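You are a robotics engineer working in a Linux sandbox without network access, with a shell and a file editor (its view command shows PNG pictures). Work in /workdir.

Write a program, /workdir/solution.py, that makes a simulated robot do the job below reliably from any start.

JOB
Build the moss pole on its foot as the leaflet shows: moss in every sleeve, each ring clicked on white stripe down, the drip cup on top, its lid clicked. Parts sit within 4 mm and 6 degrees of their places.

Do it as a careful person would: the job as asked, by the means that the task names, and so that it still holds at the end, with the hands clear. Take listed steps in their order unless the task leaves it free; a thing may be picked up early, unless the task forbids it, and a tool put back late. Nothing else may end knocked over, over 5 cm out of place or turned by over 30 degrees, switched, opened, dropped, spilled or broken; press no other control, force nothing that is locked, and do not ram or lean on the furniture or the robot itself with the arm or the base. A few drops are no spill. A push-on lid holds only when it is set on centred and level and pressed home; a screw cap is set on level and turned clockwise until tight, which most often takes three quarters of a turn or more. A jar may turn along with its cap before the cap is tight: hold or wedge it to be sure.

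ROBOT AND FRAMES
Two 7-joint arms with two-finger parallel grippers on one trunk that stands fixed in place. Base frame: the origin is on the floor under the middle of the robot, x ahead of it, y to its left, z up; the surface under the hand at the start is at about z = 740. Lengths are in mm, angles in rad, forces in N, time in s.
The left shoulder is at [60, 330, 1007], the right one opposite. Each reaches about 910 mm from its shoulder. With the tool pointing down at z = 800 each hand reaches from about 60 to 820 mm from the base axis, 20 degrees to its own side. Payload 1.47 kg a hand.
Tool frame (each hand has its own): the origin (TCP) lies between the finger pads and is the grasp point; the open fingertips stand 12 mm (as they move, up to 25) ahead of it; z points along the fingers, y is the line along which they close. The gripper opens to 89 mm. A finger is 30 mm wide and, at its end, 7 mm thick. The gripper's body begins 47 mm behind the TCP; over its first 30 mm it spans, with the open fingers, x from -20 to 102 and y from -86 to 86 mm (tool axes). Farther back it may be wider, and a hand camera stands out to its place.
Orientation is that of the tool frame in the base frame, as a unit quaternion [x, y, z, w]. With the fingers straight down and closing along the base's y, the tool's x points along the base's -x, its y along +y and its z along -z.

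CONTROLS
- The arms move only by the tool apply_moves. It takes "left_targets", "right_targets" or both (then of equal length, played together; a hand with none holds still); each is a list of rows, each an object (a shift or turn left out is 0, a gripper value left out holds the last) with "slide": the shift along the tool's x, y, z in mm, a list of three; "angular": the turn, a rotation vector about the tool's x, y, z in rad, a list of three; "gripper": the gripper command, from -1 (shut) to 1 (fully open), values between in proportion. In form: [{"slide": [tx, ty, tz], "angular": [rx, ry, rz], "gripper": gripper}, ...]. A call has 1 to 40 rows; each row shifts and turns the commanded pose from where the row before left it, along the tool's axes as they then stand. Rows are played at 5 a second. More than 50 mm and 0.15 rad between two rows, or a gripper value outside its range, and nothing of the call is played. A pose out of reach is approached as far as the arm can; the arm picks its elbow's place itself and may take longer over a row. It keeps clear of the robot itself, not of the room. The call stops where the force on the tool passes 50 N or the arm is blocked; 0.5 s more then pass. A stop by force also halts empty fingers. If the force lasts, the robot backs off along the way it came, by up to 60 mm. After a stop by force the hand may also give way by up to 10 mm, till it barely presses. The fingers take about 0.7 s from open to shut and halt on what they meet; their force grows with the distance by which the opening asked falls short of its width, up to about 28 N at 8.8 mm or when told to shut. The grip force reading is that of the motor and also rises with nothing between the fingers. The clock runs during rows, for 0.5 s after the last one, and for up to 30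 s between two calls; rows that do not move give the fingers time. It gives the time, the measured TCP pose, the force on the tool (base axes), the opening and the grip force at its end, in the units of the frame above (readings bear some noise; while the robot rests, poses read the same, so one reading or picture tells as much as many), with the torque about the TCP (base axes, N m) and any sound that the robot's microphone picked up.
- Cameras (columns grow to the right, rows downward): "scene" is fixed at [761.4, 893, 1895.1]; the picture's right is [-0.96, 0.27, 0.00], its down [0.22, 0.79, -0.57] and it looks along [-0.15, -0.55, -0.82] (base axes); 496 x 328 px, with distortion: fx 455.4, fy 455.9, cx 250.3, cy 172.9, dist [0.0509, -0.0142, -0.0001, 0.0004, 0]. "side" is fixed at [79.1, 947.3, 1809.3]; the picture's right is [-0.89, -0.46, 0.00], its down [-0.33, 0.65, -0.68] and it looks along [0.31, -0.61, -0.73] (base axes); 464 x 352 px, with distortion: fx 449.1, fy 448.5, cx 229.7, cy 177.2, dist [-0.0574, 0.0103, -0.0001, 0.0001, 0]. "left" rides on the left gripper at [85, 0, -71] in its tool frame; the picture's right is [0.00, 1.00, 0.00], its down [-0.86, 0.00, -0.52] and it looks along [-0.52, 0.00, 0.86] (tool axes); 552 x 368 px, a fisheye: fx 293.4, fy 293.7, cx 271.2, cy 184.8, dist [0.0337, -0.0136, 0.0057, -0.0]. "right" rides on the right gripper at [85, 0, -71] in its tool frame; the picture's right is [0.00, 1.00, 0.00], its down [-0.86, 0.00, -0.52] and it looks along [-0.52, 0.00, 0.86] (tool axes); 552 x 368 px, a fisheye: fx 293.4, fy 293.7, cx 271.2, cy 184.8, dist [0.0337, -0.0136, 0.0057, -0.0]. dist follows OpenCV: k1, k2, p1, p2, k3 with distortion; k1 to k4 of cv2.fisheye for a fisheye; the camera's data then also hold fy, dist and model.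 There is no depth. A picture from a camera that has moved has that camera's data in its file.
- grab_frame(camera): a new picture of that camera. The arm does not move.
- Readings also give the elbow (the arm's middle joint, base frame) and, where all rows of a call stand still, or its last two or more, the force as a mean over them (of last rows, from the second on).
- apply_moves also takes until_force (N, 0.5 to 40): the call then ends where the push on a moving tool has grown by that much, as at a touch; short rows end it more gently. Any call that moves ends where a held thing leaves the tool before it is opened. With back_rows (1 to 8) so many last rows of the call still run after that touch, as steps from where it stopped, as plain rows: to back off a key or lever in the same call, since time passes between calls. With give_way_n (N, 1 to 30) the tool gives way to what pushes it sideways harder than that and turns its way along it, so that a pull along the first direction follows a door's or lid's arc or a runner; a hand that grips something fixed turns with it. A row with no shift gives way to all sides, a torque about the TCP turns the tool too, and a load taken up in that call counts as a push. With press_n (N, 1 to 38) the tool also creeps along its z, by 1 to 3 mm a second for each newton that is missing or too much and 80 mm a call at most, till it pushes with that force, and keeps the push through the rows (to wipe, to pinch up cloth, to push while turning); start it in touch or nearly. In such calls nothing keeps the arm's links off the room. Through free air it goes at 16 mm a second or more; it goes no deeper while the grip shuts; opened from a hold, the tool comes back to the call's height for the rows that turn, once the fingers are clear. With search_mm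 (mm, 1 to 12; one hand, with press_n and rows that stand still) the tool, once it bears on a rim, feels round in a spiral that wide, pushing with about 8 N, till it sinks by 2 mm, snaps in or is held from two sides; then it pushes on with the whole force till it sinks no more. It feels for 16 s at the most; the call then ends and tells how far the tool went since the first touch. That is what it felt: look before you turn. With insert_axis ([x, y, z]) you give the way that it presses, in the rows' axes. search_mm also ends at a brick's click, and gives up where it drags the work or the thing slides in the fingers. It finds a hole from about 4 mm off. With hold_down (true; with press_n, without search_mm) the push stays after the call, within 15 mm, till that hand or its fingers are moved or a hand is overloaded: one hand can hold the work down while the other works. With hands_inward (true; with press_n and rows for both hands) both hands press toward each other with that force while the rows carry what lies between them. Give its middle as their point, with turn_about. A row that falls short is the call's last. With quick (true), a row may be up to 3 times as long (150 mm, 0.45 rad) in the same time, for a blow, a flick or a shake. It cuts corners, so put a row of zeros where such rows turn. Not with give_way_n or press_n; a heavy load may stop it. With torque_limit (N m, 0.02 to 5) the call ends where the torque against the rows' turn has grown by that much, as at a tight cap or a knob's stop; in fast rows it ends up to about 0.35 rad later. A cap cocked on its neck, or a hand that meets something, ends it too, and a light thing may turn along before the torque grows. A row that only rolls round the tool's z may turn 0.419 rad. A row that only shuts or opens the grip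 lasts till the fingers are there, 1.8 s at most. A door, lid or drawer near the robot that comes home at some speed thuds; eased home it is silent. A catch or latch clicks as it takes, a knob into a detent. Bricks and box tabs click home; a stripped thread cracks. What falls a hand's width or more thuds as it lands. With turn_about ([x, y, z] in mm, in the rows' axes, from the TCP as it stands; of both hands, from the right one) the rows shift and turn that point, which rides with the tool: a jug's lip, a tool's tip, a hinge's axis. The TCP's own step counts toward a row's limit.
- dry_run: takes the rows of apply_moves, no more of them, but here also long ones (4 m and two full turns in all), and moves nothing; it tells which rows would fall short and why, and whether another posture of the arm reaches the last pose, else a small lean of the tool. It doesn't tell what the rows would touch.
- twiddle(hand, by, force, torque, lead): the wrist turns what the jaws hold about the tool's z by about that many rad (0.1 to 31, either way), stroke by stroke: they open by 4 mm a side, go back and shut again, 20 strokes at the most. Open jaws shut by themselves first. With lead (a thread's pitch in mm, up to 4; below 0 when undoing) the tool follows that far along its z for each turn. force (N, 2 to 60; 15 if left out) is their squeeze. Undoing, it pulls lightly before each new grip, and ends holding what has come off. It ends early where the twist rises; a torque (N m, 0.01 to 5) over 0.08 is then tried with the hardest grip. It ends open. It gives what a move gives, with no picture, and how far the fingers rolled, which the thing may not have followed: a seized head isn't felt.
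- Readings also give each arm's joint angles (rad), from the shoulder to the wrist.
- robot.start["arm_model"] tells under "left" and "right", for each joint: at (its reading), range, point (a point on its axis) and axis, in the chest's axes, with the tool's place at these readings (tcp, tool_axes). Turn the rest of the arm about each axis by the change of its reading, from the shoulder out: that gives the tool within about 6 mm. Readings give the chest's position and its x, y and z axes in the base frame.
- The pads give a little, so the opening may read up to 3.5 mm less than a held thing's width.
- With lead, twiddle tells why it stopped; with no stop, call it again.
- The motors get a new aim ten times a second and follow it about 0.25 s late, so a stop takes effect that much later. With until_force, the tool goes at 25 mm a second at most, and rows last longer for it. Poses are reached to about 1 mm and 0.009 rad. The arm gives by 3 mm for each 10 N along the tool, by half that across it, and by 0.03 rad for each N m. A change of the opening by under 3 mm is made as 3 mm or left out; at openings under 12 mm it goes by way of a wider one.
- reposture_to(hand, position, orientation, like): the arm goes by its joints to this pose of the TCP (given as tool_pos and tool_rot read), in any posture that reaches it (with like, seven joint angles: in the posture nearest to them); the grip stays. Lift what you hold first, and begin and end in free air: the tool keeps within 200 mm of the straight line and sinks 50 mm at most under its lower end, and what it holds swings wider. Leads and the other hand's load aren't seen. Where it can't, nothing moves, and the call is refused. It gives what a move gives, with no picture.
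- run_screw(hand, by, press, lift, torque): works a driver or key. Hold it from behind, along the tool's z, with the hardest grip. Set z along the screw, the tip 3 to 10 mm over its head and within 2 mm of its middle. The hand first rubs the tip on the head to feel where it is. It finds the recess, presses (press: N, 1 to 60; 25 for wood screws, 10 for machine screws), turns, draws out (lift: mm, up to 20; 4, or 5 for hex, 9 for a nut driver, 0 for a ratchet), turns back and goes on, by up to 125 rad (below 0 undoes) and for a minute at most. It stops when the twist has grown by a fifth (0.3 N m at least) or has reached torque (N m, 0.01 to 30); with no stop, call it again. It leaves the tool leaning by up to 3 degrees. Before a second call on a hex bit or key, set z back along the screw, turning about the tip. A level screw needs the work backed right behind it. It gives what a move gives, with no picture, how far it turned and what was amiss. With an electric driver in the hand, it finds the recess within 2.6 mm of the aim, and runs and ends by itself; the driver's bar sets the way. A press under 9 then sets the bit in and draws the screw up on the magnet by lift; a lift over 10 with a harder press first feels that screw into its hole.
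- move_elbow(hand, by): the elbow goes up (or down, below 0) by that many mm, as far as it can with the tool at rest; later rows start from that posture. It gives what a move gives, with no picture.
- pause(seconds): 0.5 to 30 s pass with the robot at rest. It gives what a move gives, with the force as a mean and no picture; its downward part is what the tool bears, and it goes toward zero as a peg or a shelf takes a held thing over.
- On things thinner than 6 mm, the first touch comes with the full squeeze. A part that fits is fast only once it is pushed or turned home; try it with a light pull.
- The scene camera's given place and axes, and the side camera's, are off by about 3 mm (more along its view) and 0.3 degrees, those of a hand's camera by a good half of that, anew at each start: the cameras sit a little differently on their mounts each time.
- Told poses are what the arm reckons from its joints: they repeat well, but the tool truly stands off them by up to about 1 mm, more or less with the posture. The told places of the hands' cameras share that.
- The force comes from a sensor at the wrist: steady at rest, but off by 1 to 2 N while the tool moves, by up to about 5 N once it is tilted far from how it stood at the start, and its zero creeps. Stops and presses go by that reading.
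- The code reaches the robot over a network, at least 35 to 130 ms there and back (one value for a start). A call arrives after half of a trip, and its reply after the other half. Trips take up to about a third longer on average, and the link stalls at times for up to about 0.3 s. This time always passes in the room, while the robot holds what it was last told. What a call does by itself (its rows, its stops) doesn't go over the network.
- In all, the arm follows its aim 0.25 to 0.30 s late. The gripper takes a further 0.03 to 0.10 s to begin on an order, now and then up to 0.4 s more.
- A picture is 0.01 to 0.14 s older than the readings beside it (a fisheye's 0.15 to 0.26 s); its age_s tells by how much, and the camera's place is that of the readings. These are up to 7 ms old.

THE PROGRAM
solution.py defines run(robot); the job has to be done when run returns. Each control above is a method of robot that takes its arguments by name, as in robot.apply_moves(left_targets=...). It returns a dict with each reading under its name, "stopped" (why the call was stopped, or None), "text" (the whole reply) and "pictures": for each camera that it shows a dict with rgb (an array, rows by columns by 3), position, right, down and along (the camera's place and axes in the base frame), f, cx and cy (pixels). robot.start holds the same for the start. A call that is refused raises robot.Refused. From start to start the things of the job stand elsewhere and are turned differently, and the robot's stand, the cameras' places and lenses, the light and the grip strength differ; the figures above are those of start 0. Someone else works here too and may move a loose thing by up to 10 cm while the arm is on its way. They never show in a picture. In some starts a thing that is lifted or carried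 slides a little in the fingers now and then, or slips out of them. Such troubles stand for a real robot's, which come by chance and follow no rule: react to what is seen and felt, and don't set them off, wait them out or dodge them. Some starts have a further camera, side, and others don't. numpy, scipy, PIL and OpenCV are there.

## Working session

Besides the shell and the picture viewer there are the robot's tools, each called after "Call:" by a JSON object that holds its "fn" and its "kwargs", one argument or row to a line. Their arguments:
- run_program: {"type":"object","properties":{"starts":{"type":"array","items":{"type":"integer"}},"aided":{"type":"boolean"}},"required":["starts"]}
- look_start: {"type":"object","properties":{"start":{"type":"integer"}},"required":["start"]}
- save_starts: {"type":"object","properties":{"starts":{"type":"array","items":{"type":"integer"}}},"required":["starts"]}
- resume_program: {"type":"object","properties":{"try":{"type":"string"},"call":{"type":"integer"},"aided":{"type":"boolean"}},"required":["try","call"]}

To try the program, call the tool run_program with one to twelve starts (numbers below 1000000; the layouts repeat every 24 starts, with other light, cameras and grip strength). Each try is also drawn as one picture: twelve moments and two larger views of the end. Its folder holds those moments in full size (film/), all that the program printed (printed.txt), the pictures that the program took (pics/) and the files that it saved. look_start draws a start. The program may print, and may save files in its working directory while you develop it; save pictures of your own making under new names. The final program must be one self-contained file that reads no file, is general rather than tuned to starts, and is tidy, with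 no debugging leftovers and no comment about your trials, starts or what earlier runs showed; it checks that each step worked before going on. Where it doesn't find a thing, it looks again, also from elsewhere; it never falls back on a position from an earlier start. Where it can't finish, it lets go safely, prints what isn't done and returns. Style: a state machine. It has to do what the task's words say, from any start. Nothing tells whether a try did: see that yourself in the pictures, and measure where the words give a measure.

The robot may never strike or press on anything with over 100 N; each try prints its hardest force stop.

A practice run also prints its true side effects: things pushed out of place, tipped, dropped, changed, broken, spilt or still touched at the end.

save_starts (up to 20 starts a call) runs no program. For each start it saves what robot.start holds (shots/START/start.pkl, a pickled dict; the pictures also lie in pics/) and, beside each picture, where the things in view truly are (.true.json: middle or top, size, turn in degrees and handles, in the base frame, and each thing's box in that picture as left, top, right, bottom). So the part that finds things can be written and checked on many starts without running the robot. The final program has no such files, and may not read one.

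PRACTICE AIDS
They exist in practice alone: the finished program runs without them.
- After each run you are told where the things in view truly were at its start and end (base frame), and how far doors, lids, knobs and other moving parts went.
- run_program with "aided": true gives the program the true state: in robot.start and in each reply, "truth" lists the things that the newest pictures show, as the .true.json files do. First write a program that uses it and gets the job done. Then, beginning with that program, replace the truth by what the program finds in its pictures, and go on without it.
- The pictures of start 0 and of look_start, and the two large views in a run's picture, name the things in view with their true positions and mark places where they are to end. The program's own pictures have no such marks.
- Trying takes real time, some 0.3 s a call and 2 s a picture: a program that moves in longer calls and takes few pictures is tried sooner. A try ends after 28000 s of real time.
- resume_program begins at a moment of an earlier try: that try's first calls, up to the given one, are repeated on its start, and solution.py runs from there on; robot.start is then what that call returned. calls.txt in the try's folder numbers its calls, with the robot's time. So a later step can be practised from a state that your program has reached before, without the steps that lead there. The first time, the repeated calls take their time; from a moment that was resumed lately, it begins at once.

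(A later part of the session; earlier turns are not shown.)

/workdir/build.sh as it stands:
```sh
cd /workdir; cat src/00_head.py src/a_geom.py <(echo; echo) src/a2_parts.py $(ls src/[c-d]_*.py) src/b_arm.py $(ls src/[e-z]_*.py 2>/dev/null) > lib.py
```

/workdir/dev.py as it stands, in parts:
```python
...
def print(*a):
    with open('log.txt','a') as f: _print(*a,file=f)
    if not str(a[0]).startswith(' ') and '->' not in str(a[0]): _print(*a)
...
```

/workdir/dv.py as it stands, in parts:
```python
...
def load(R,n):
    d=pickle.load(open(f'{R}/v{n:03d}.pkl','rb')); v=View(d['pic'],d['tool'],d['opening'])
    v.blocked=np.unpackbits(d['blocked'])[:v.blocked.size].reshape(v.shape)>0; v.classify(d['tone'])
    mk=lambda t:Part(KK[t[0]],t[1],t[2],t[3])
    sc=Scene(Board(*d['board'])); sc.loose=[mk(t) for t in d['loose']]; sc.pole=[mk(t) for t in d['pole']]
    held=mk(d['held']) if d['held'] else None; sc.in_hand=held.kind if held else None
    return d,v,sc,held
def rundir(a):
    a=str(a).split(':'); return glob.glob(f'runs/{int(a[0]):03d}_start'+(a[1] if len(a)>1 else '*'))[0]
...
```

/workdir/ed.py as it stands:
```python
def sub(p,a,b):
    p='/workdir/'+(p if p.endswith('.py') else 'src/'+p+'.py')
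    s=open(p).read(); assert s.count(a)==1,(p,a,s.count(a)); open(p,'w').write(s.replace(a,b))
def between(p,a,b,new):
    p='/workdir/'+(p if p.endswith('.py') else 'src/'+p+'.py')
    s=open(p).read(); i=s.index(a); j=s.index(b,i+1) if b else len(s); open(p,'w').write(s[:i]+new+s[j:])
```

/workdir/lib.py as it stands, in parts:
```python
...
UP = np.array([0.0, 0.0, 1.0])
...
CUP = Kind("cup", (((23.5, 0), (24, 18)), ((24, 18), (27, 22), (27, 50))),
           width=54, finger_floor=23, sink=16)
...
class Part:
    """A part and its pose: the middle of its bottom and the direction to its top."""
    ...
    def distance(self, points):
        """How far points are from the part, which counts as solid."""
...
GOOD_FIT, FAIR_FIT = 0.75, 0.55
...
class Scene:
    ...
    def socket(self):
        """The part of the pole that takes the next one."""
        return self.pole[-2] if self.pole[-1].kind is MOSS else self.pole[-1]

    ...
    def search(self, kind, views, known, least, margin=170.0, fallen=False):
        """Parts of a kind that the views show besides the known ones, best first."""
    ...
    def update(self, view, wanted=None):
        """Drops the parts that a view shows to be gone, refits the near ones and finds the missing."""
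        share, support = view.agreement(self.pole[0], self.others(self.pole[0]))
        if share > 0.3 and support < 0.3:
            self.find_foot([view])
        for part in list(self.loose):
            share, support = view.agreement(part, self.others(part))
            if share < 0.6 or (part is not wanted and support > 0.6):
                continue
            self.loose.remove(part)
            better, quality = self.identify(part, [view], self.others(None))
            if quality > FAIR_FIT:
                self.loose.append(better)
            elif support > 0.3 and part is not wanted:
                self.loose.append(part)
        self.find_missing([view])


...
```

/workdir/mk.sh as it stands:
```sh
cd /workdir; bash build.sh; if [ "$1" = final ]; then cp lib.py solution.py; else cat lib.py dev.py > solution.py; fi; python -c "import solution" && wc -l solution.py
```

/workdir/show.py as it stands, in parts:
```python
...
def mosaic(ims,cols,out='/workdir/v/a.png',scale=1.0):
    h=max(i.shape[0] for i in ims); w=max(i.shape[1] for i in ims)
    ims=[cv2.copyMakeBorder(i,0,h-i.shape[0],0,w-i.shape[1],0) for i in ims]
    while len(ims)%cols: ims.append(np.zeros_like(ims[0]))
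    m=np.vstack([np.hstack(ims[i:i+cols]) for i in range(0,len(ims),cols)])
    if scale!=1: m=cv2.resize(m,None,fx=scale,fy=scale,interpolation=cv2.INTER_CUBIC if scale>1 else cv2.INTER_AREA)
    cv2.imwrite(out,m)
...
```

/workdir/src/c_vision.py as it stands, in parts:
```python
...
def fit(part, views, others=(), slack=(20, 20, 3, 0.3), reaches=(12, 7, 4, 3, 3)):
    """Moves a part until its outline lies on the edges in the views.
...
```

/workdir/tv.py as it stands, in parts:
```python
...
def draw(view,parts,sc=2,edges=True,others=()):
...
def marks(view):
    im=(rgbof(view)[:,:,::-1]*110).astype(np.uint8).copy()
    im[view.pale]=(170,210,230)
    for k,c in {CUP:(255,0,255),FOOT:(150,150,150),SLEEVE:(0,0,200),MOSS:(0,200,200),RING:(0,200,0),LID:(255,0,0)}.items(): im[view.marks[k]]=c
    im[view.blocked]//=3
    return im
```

View /workdir/v/a.png

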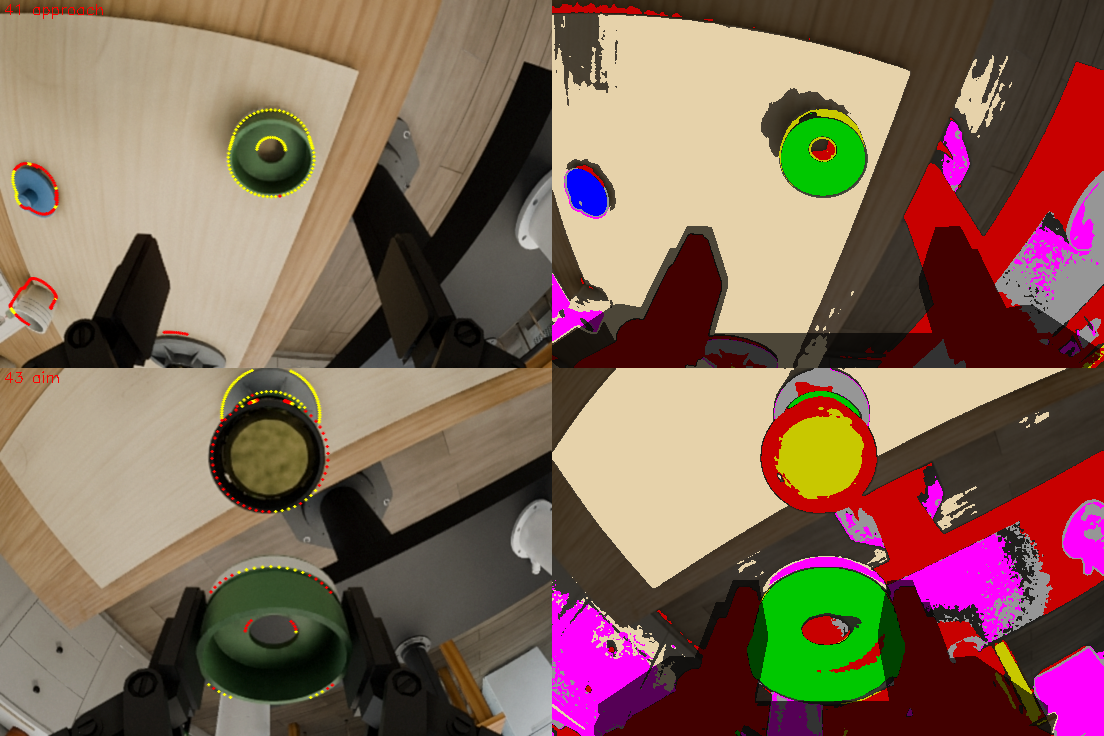

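```bash
cd /workdir && python - <<'E'
from ed import *
sub('d_scene',"""            if share < 0.6 or (part is not wanted and support > 0.6):
                continue
""","""            near = wanted is not None and wanted.distance(part.middle) < 90
            if share < 0.6 or (support > 0.25 and not near):
                continue
""")
sub('d_scene',"""            if quality > FAIR_FIT:
                self.loose.append(better)
            elif support > 0.3 and part is not wanted:
""","""            if quality > (FAIR_FIT if part is wanted else GOOD_FIT):
                self.loose.append(better)
            elif support > -0.1 and part is not wanted:
""")
E
bash mk.sh
```

```text
1715 solution.py
```

Call:
{"fn": "run_program", "kwargs": {
  "starts": [2,4,5,6,7,8,9,10],
  "aided": true
}}

```text
start 2: the program ran to its end; ended at 392 s after 243 calls; force stops 0; side effects: none; picture: runs/012_start2/film.png
truly, at the start (base frame, mm): cast pole foot middle [556.0, -120.0, 763.0], turned 177.0 degrees; black mesh sleeve middle [523.0, 42.0, 791.0], turned -169.0 degrees; pressed moss core middle [515.0, 315.0, 788.0], turned 144.0 degrees; black mesh sleeve middle [613.0, 102.0, 791.0], turned 1.0 degrees; pressed moss core middle [419.0, 185.0, 788.0], turned -123.0 degrees; black mesh sleeve middle [590.0, 278.0, 791.0], turned 36.0 degrees; pressed moss core middle [613.0, 30.0, 788.0], turned -57.0 degrees; white drip cup middle [648.0, -234.0, 774.0], turned -57.0 degrees; green joining ring middle [407.0, 44.0, 763.0], turned -77.0 degrees; green joining ring middle [388.0, -418.0, 763.0], turned 27.0 degrees; green joining ring middle [414.0, -321.0, 763.0], turned 17.0 degrees; blue drip lid middle [520.0, -473.0, 762.0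], turned 53.0 degrees; moss pole kit board middle [538.0, -91.0, 744.0], turned -89.0 degrees
truly, at the end (base frame, mm): cast pole foot middle [556.0, -120.0, 763.0], turned 177.0 degrees; black mesh sleeve middle [557.0, -119.0, 803.0], turned 177.0 degrees; pressed moss core middle [558.0, -120.0, 979.0], turned 169.0 degrees; black mesh sleeve middle [557.0, -120.0, 891.0], turned -44.0 degrees; pressed moss core middle [557.0, -121.0, 891.0], turned 174.0 degrees; black mesh sleeve middle [557.0, -120.0, 979.0], turned -54.0 degrees; pressed moss core middle [557.0, -119.0, 803.0], turned -94.0 degrees; white drip cup middle [557.0, -119.0, 1050.0], turned -42.0 degrees; green joining ring middle [557.0, -119.0, 851.0], turned -92.0 degrees; green joining ring middle [557.0, -120.0, 1027.0], turned 133.0 degrees; green joining ring middle [557.0, -120.0, 939.0], turned 90.0 degrees; blue drip lid middle [557.0, -119.0, 1082.0], turned 128.0 degrees
The moss pole is built.

start 4: the program ran to its end; ended at 480 s after 277 calls; force stops 0; side effects: none; picture: runs/012_start4/film.png
truly, at the start (base frame, mm): cast pole foot middle [492.0, -76.0, 763.0], turned -88.0 degrees; black mesh sleeve middle [328.0, 0.0, 791.0], turned -176.0 degrees; pressed moss core middle [499.0, 166.0, 788.0], turned -144.0 degrees; black mesh sleeve middle [478.0, 337.0, 791.0], turned -90.0 degrees; pressed moss core middle [453.0, 100.0, 788.0], turned -168.0 degrees; black mesh sleeve middle [436.0, 242.0, 791.0], turned 161.0 degrees; pressed moss core middle [381.0, 391.0, 760.0], turned 2.0 degrees; white drip cup middle [405.0, -316.0, 774.0], turned -23.0 degrees; green joining ring middle [620.0, -280.0, 763.0], turned -112.0 degrees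; green joining ring middle [369.0, -103.0, 763.0], turned 71.0 degrees; green joining ring middle [353.0, -401.0, 763.0], turned 177.0 degrees; blue drip lid middle [462.0, -472.0, 762.0], turned 167.0 degrees; moss pole kit board middle [485.0, -75.0, 744.0], turned -88.0 degrees; moss pole leaflet middle [827.0, -157.0, 873.0], turned -107.0 degrees
truly, at the end (base frame, mm): cast pole foot middle [492.0, -76.0, 763.0], turned -88.0 degrees; black mesh sleeve middle [492.0, -76.0, 803.0], turned 168.0 degrees; pressed moss core middle [492.0, -76.0, 891.0], turned 152.0 degrees; black mesh sleeve middle [493.0, -75.0, 979.0], turned -149.0 degrees; pressed moss core middle [492.0, -77.0, 803.0], turned 159.0 degrees; black mesh sleeve middle [493.0, -76.0, 891.0], turned 128.0 degrees; pressed moss core middle [495.0, -75.0, 979.0], turned 98.0 degrees; white drip cup middle [494.0, -75.0, 1050.0], turned -128.0 degrees; green joining ring middle [493.0, -76.0, 939.0], turned -101.0 degrees; green joining ring middle [492.0, -76.0, 851.0], turned 69.0 degrees; green joining ring middle [494.0, -75.0, 1027.0], turned -122.0 degrees; blue drip lid middle [494.0, -75.0, 1082.0], turned -103.0 degrees
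The moss pole is built.

start 5: the program ran to its end; ended at 406 s after 242 calls; force stops 0; side effects: none; picture: runs/012_start5/film.png
truly, at the start (base frame, mm): cast pole foot middle [498.0, -172.0, 763.0], turned 101.0 degrees; black mesh sleeve middle [429.0, -55.0, 791.0], turned 180.0 degrees; pressed moss core middle [640.0, 247.0, 788.0], turned 63.0 degrees; black mesh sleeve middle [656.0, -14.0, 791.0], turned -52.0 degrees; pressed moss core middle [567.0, 92.0, 788.0], turned 63.0 degrees; black mesh sleeve middle [520.0, 193.0, 791.0], turned 119.0 degrees; pressed moss core middle [404.0, 169.0, 788.0], turned -2.0 degrees; white drip cup middle [629.0, -258.0, 774.0], turned -130.0 degrees; green joining ring middle [363.0, -167.0, 763.0], turned -64.0 degrees; green joining ring middle [574.0, -348.0, 763.0], turned -107.0 degrees; green joining ring middle [397.0, -539.0, 763.0], turned 122.0 degrees; blue drip lid middle [571.0, -515.0, 762.0], turned -57.0 degrees; moss pole kit board middle [527.0, -135.0, 744.0], turned -87.0 degrees
truly, at the end (base frame, mm): cast pole foot middle [499.0, -172.0, 763.0], turned 101.0 degrees; black mesh sleeve middle [499.0, -172.0, 803.0], turned 150.0 degrees; pressed moss core middle [499.0, -169.0, 979.0], turned 51.0 degrees; black mesh sleeve middle [499.0, -171.0, 891.0], turned -72.0 degrees; pressed moss core middle [500.0, -173.0, 803.0], turned 15.0 degrees; black mesh sleeve middle [500.0, -171.0, 979.0], turned 165.0 degrees; pressed moss core middle [500.0, -172.0, 891.0], turned 36.0 degrees; white drip cup middle [500.0, -170.0, 1050.0], turned -50.0 degrees; green joining ring middle [499.0, -172.0, 851.0], turned -5.0 degrees; green joining ring middle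 [499.0, -171.0, 939.0], turned -21.0 degrees; green joining ring middle [500.0, -171.0, 1027.0], turned -161.0 degrees; blue drip lid middle [500.0, -170.0, 1082.0], turned 18.0 degrees
The moss pole is built.

start 6: the program ran to its end; ended at 455 s after 273 calls; force stops 0; side effects: none; picture: runs/012_start6/film.png
truly, at the start (base frame, mm): cast pole foot middle [505.0, -62.0, 763.0], turned -114.0 degrees; black mesh sleeve middle [373.0, -3.0, 791.0], turned 162.0 degrees; pressed moss core middle [387.0, 74.0, 788.0], turned -25.0 degrees; black mesh sleeve middle [628.0, -12.0, 791.0], turned 97.0 degrees; pressed moss core middle [415.0, 142.0, 788.0], turned 150.0 degrees; black mesh sleeve middle [501.0, 295.0, 791.0], turned 122.0 degrees; pressed moss core middle [363.0, 223.0, 788.0], turned -47.0 degrees; white drip cup middle [622.0, 73.0, 774.0], turned -168.0 degrees; green joining ring middle [423.0, -216.0, 763.0], turned -136.0 degrees; green joining ring middle [347.0, -75.0, 763.0], turned -3.0 degrees; green joining ring middle [329.0, -408.0, 763.0], turned 88.0 degrees; blue drip lid middle [568.0, -340.0, 762.0], turned 17.0 degrees; moss pole kit board middle [481.0, -39.0, 744.0], turned -91.0 degrees
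truly, at the end (base frame, mm): cast pole foot middle [503.0, -61.0, 763.0], turned -114.0 degrees; black mesh sleeve middle [504.0, -62.0, 891.0], turned 104.0 degrees; pressed moss core middle [504.0, -62.0, 803.0], turned -28.0 degrees; black mesh sleeve middle [503.0, -61.0, 803.0], turned 88.0 degrees; pressed moss core middle [504.0, -63.0, 891.0], turned 124.0 degrees; black mesh sleeve middle [504.0, -63.0, 979.0], turned 1.0 degrees; pressed moss core middle [504.0, -63.0, 979.0], turned -79.0 degrees; white drip cup middle [504.0, -62.0, 1050.0], turned 147.0 degrees; green joining ring middle [503.0, -61.0, 851.0], turned -119.0 degrees; green joining ring middle [504.0, -62.0, 939.0], turned -17.0 degrees; green joining ring middle [504.0, -63.0, 1027.0], turned 68.0 degrees; blue drip lid middle [504.0, -62.0, 1082.0], turned 47.0 degrees
Step 1: the sleeve did not find its seat.
The moss pole is built.

start 7: the program ran to its end; ended at 423 s after 272 calls; force stops 0; side effects: none; picture: runs/012_start7/film.png
truly, at the start (base frame, mm): cast pole foot middle [435.0, -53.0, 763.0], turned 2.0 degrees; black mesh sleeve middle [531.0, -162.0, 791.0], turned -48.0 degrees; pressed moss core middle [380.0, 130.0, 788.0], turned 21.0 degrees; black mesh sleeve middle [476.0, 128.0, 791.0], turned 141.0 degrees; pressed moss core middle [301.0, 161.0, 788.0], turned 10.0 degrees; black mesh sleeve middle [368.0, 308.0, 791.0], turned 152.0 degrees; pressed moss core middle [539.0, 397.0, 788.0], turned 131.0 degrees; white drip cup middle [315.0, -33.0, 774.0], turned -54.0 degrees; green joining ring middle [259.0, -256.0, 761.0], turned 2.0 degrees; green joining ring middle [404.0, -196.0, 763.0], turned -61.0 degrees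; green joining ring middle [294.0, -349.0, 763.0], turned 2.0 degrees; blue drip lid middle [440.0, -286.0, 762.0], turned -113.0 degrees; moss pole kit board middle [424.0, -6.0, 744.0], turned -89.0 degrees; moss pole leaflet middle [789.0, -129.0, 873.0], turned -70.0 degrees
truly, at the end (base frame, mm): cast pole foot middle [435.0, -53.0, 763.0], turned 2.0 degrees; black mesh sleeve middle [435.0, -53.0, 803.0], turned -34.0 degrees; pressed moss core middle [435.0, -54.0, 803.0], turned 71.0 degrees; black mesh sleeve middle [436.0, -53.0, 891.0], turned -148.0 degrees; pressed moss core middle [436.0, -53.0, 891.0], turned -20.0 degrees; black mesh sleeve middle [436.0, -53.0, 979.0], turned -146.0 degrees; pressed moss core middle [437.0, -52.0, 979.0], turned 87.0 degrees; white drip cup middle [436.0, -53.0, 1050.0], turned -98.0 degrees; green joining ring middle [436.0, -53.0, 939.0], turned 61.0 degrees; green joining ring middle [435.0, -53.0, 851.0], turned -47.0 degrees; green joining ring middle [436.0, -53.0, 1027.0], turned 63.0 degrees; blue drip lid middle [436.0, -53.0, 1082.0], turned -68.0 degrees
Step 10: the part or the pole has shifted.
Step 10: the cup cannot go on the pole as it is held.
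The moss pole is built.

start 8: the program ran to its end; ended at 390 s after 241 calls; force stops 0; side effects: none; picture: runs/012_start8/film.png
truly, at the start (base frame, mm): cast pole foot middle [490.0, 14.0, 763.0], turned 6.0 degrees; black mesh sleeve middle [523.0, 179.0, 791.0], turned 84.0 degrees; pressed moss core middle [370.0, 250.0, 788.0], turned 110.0 degrees; black mesh sleeve middle [347.0, 405.0, 791.0], turned 25.0 degrees; pressed moss core middle [623.0, 219.0, 788.0], turned 109.0 degrees; black mesh sleeve middle [461.0, 367.0, 791.0], turned 102.0 degrees; pressed moss core middle [326.0, 137.0, 788.0], turned 134.0 degrees; white drip cup middle [630.0, -123.0, 774.0], turned 117.0 degrees; green joining ring middle [432.0, -156.0, 763.0], turned -176.0 degrees; green joining ring middle [308.0, -219.0, 761.0], turned 142.0 degrees; green joining ring middle [328.0, -74.0, 763.0], turned 110.0 degrees; blue drip lid middle [563.0, -290.0, 762.0], turned -94.0 degrees; moss pole kit board middle [480.0, -10.0, 744.0], turned -90.0 degrees; moss pole leaflet middle [850.0, -111.0, 873.0], turned -101.0 degrees
truly, at the end (base frame, mm): cast pole foot middle [490.0, 14.0, 763.0], turned 6.0 degrees; black mesh sleeve middle [491.0, 14.0, 803.0], turned 68.0 degrees; pressed moss core middle [492.0, 13.0, 979.0], turned 79.0 degrees; black mesh sleeve middle [491.0, 13.0, 979.0], turned 57.0 degrees; pressed moss core middle [490.0, 13.0, 891.0], turned 101.0 degrees; black mesh sleeve middle [491.0, 14.0, 891.0], turned 58.0 degrees; pressed moss core middle [491.0, 14.0, 803.0], turned 113.0 degrees; white drip cup middle [492.0, 13.0, 1050.0], turned 132.0 degrees; green joining ring middle [491.0, 14.0, 851.0],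 turned -162.0 degrees; green joining ring middle [491.0, 13.0, 1027.0], turned -141.0 degrees; green joining ring middle [491.0, 14.0, 939.0], turned 111.0 degrees; blue drip lid middle [492.0, 13.0, 1082.0], turned -63.0 degrees
The moss pole is built.

start 9: the program ran to its end; ended at 417 s after 266 calls; force stops 0; side effects: none; picture: runs/012_start9/film.png
truly, at the start (base frame, mm): cast pole foot middle [291.0, -20.0, 763.0], turned 116.0 degrees; black mesh sleeve middle [522.0, 199.0, 791.0], turned 176.0 degrees; pressed moss core middle [503.0, 83.0, 788.0], turned -34.0 degrees; black mesh sleeve middle [494.0, -160.0, 791.0], turned 142.0 degrees; pressed moss core middle [383.0, 99.0, 788.0], turned -169.0 degrees; black mesh sleeve middle [389.0, 238.0, 791.0], turned 28.0 degrees; pressed moss core middle [431.0, 357.0, 760.0], turned 2.0 degrees; white drip cup middle [484.0, -67.0, 774.0], turned 33.0 degrees; green joining ring middle [277.0, -187.0, 763.0], turned -19.0 degrees; green joining ring middle [349.0, -313.0, 763.0], turned 172.0 degrees; green joining ring middle [277.0, -493.0, 763.0], turned 39.0 degrees; blue drip lid middle [462.0, -396.0, 762.0], turned -63.0 degrees; moss pole kit board middle [380.0, -110.0, 744.0], turned -90.0 degrees; moss pole leaflet middle [742.0, -200.0, 873.0], turned -93.0 degrees
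truly, at the end (base frame, mm): cast pole foot middle [291.0, -20.0, 763.0], turned 116.0 degrees; black mesh sleeve middle [293.0, -20.0, 979.0], turned 177.0 degrees; pressed moss core middle [291.0, -21.0, 803.0], turned -18.0 degrees; black mesh sleeve middle [292.0, -20.0, 803.0], turned -157.0 degrees; pressed moss core middle [293.0, -19.0, 891.0], turned 135.0 degrees; black mesh sleeve middle [292.0, -20.0, 891.0], turned -59.0 degrees; pressed moss core middle [293.0, -20.0, 979.0], turned -56.0 degrees; white drip cup middle [293.0, -20.0, 1050.0], turned 48.0 degrees; green joining ring middle [292.0, -20.0, 851.0], turned 42.0 degrees; green joining ring middle [292.0, -20.0, 939.0], turned -125.0 degrees; green joining ring middle [293.0, -20.0, 1027.0], turned -172.0 degrees; blue drip lid middle [293.0, -20.0, 1082.0], turned 12.0 degrees
The moss pole is built.

start 10: the program ran to its end; ended at 431 s after 261 calls; force stops 0; side effects: none; picture: runs/012_start10/film.png
truly, at the start (base frame, mm): cast pole foot middle [415.0, 40.0, 763.0], turned -90.0 degrees; black mesh sleeve middle [342.0, -71.0, 791.0], turned 65.0 degrees; pressed moss core middle [346.0, 235.0, 788.0], turned -128.0 degrees; black mesh sleeve middle [317.0, 448.0, 791.0], turned -88.0 degrees; pressed moss core middle [461.0, 204.0, 788.0], turned -154.0 degrees; black mesh sleeve middle [415.0, 372.0, 791.0], turned -57.0 degrees; pressed moss core middle [278.0, 104.0, 788.0], turned -53.0 degrees; white drip cup middle [355.0, -184.0, 774.0], turned -79.0 degrees; green joining ring middle [221.0, 13.0, 763.0], turned 20.0 degrees; green joining ring middle [511.0, -133.0, 763.0], turned -107.0 degrees; green joining ring middle [211.0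, -198.0, 762.0], turned -106.0 degrees; blue drip lid middle [398.0, -277.0, 762.0], turned -44.0 degrees; moss pole leaflet middle [680.0, -35.0, 873.0], turned -92.0 degrees; moss pole kit board middle [380.0, 40.0, 744.0], turned -90.0 degrees
truly, at the end (base frame, mm): cast pole foot middle [415.0, 40.0, 763.0], turned -90.0 degrees; black mesh sleeve middle [415.0, 40.0, 803.0], turned 35.0 degrees; pressed moss core middle [416.0, 38.0, 891.0], turned -177.0 degrees; black mesh sleeve middle [416.0, 40.0, 979.0], turned -58.0 degrees; pressed moss core middle [415.0, 40.0, 803.0], turned 173.0 degrees; black mesh sleeve middle [416.0, 39.0, 891.0], turned -87.0 degrees; pressed moss core middle [417.0, 40.0, 979.0], turned -35.0 degrees; white drip cup middle [417.0, 40.0, 1050.0], turned -79.0 degrees; green joining ring middle [416.0, 40.0, 1027.0], turned 34.0 degrees; green joining ring middle [415.0, 40.0, 851.0], turned -135.0 degrees; green joining ring middle [416.0, 39.0, 939.0], turned -71.0 degrees; blue drip lid middle [417.0, 40.0, 1082.0], turned 31.0 degrees
Step 1: the sleeve is not where it was seen.
The moss pole is built.
```

```bash
cd /workdir; grep -B5 -A6 "Step 1:" runs/012_start6/log.txt | cut -c1-220; echo; grep -B4 -A12 "Step 10: the part" runs/012_start7/log.txt | cut -c1-220; cat > slides.py <<'E'
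import re,sys,glob,numpy as np
for f in sys.argv[1:]:
    last=None; out=[]
    for l in open(f+'/log.txt'):
        m=re.search(r'v(\d+) (grasp|aim)->.*held(\[.*?\]) tilt(\S+)',l)
        if not m: continue
        h=np.array(eval(m[3])); t=float(m[4])
        if m[2]=='grasp': last=h,t; k=re.search(r'cpu\S+ ([a-z]+)',l)[1]
        elif last:
            d=h-last[0]; q=re.search(r'qh(\S+).*qs(\S+)',l)
            if abs(d[0])>2.5 or abs(d[2])>2.5 or abs(t-last[1])>4 or float(q[1])<.7 or float(q[2])<.6: out.append(f"v{m[1]} {k} d{d.round(1)} dt{t-last[1]:.0f} qh{q[1]} qs{q[2]}")
            last=h,t
    print(f,'; '.join(out))
E
python slides.py runs/011_* runs/012_*; grep -c "PRESS" runs/012_*/log.txt | tr '\n' ' '; grep -c "SURVEY" runs/012_*/log.txt | tr '\n' ' '
```

```text
  45.3 v6 carry->AIM cpu0.1 
  48.1 v7 aim->SEAT cpu0.1  held[-0.5, -3.0, 78.3] tilt-0.3 w47.6 qh0.92 n2 rim[499.3, -61.9, 772.4] qs0.87 seat[502.4, -61.0, 834.6]
      !52.7 left at [503.5, -61.0, 838.8] F[0.9, 0.0, 0.6] w47.6  the force on the tool changed by as much as was asked []
      !69.9 left at [502.8, -60.2, 838.8] F[-2.9, 1.5, 7.4] w47.2 None ['the left tool went since the first touch: [-0.7, 1.1, 0.1]']
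      !71.4 left at [502.7, -60.1, 838.8] F[-0.7, -0.5, 1.3] w47.2  the force on the tool changed by as much as was asked []
Step 1: the sleeve did not find its seat.
  72.5 v7 seat->CARRY cpu0.0  held[-0.5, -3.0, 78.3] tilt-0.3 w47.2 at[503.9, -58.3, 874.9] snapped=False
  74.8 v7 carry->AIM cpu0.3 
  77.6 v8 aim->SEAT cpu0.1  held[-0.3, -3.0, 78.2] tilt-0.9 w47.2 qh0.93 n2 rim[499.6, -59.4, 776.6] qs1.00 seat[502.8, -58.6, 838.8]
      !82.5 left at [502.7, -59.7, 838.6] F[0.0, -0.1, 0.6] w47.2  the force on the tool changed by as much as was asked []
  83.6 v8 seat->CHECK cpu0.0  at[502.7, -59.6, 838.5] snapped=False
  87.0 v9 check->CHOOSE cpu0.1 sleeve[499.7, -59.7, 802.7]/1 q0.83

 336.6 v42 grasp->CARRY cpu0.1 cup[317.7, -34.7, 777.6]/0 q0.60 held[1.1, 0.0, 41.0] tilt-0.0 w53.6
      refused it found no way there; nothing moved
      reposture left False [396.0, -37.0, 1209.0] [-0.02, 0.4, 1.25, 1.07, -0.38, 1.89, -0.65] [-0.63, -0.64, 0.3, 1.16, 0.68, -0.95, 0.33]
 340.4 v42 carry->AIM cpu0.3 
Step 10: the part or the pole has shifted.
 341.5 v43 aim->CARRY cpu0.4  held[2.5, -1.9, 36.0] tilt1.1 w53.6 qh0.77 n29 rim[437.1, -51.2, 1023.7] qs0.98 seat[433.8, -54.4, 1039.6]
Step 10: the cup cannot go on the pole as it is held.
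 341.5 v43 carry->SET_DOWN cpu0.0 
      !351.2 left at [520.8, 103.4, 792.2] F[-0.3, 0.6, 0.1] w53.6  the force on the tool changed by as much as was asked []
 355.6 v45 set_down->CHOOSE cpu0.9 
 355.6 v45 choose->APPROACH cpu1.6 left cup[520.7, 99.8, 774.0]/0 relay=False cost5.8 z[0.0, 0.0, -1.0] q[-0.4, 0.4, 0.9, 2.0, -0.4, 1.0, -1.4]
 362.8 v46 approach->GRASP cpu0.1 cup[522.3, 102.7, 774.0]/0
 367.3 v47 grasp->CARRY cpu0.1 cup[521.8, 102.1, 776.2]/1 q0.85 held[-0.0, -0.0, 42.5] tilt1.0 w53.6
 370.5 v47 carry->AIM cpu0.3 
 373.1 v48 aim->SEAT cpu0.1  held[-0.3, -2.0, 43.0] tilt1.2 w53.6 qh0.85 n2 rim[438.4, -54.3, 1042.9] qs1.00 seat[436.7, -53.1, 1069.9]
      !378.0 left at [436.3, -53.0, 1069.7] F[-0.5, 0.4, -0.1] w53.6  the force on the tool changed by as much as was asked []
 379.4 v48 seat->CHECK cpu0.0  at[436.2, -53.0, 1069.7] snapped=False
runs/011_start0 v31 sleeve d[-0.5  0.   1.4] dt-0 qh0.66 qs0.99
runs/011_start14 
runs/011_start3 
runs/012_start10 
runs/012_start2 
runs/012_start4 
runs/012_start5 
runs/012_start6 v36 moss d[0.6 0.6 2.9] dt-0 qh0.98 qs1.00
runs/012_start7 v43 cup d[ 1.4 -1.9 -5. ] dt1 qh0.77 qs0.98
runs/012_start8 
runs/012_start9 
runs/012_start10/log.txt:0 runs/012_start2/log.txt:0 runs/012_start4/log.txt:0 runs/012_start5/log.txt:0 runs/012_start6/log.txt:0 runs/012_start7/log.txt:0 runs/012_start8/log.txt:0 runs/012_start9/log.txt:0 runs/012_start10/log.txt:0 runs/012_start2/log.txt:0 runs/012_start4/log.txt:1 runs/012_start5/log.txt:0 runs/012_start6/log.txt:0 runs/012_start7/log.txt:0 runs/012_start8/log.txt:0 runs/012_start9/log.txt:0 
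```

```bash
cd /workdir && cat > t_x.py <<'E'
from dv import *
ims=[]
R=rundir('12:6'); d,v,sc,held=load(R,7)
for sl in ((8,8,3,.02),):
    r,q=fit(sc.socket,[v],slack=sl); print(r.base,q, sc.socket.base)
ims+=[draw(v,[r],sc=1),marks(v)]
R=rundir('12:7')
for n in (42,43):
    d,v,sc,held=load(R,n); t=[t for t in d['truth'] if 'cup' in t['name']][0]; print(t['centre'],t['tilt'],d['tool'][:3,3])
    p=Part(CUP,np.array(t['centre'])-25*UP); r,q=fit(p,[v],slack=(5,5,5,.1)); print(r.middle,q,np.degrees(r.lean))
    ims+=[draw(v,[r],sc=1),cv2.cvtColor((v.hints[CUP]*255).astype(np.uint8),cv2.COLOR_GRAY2BGR)]
mosaic(ims,2,scale=1.25)
E
python t_x.py; grep -B3 -A1 "SURVEY" runs/012_start4/log.txt | cut -c1-200
```

```text
[499.51179971 -61.89589978 744.35735259] 0.7312178816271767 [503.3395188  -63.78041803 749.        ]
[315.0, -33.0, 774.0] 0 [317.5 -33.4 793.5]
[317.67077173 -34.66422014 777.56726613] 0.5987667686562094 0.10193168010652229
[450.0, 2.0, 1088.0] 0 [ 450.7    1.5 1106.6]
[ 452.03538025    1.5531436  1090.61724366] 0.8321420320770981 2.8258733474875015
 275.8 v34 grasp->SET_DOWN cpu0.1 moss[381.1, 386.5, 762.9]/90 q0.86 held[-34.9, 0.0, 31.6] tilt49.7 w40.4
      !286.2 left at [475.0, 71.8, 791.1] F[0.7, -0.9, -0.1] w40.4  the force on the tool changed by as much as was asked []
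 291.1 v36 set_down->CHOOSE cpu0.7 
 291.1 v36 choose->SURVEY cpu0.0 
 324.4 v40 survey->CHOOSE cpu1.3 board[484.0, -76.0] moss[480.8, 81.5, 788.5]/0 ring[353.3, -402.6, 763.5]/0 lid[462.7, -472.2, 762.5]/0 cup[405.4, -316.9, 774.0]/0 foot[492.3, -77.9, 763.0]/0 sleeve[
```

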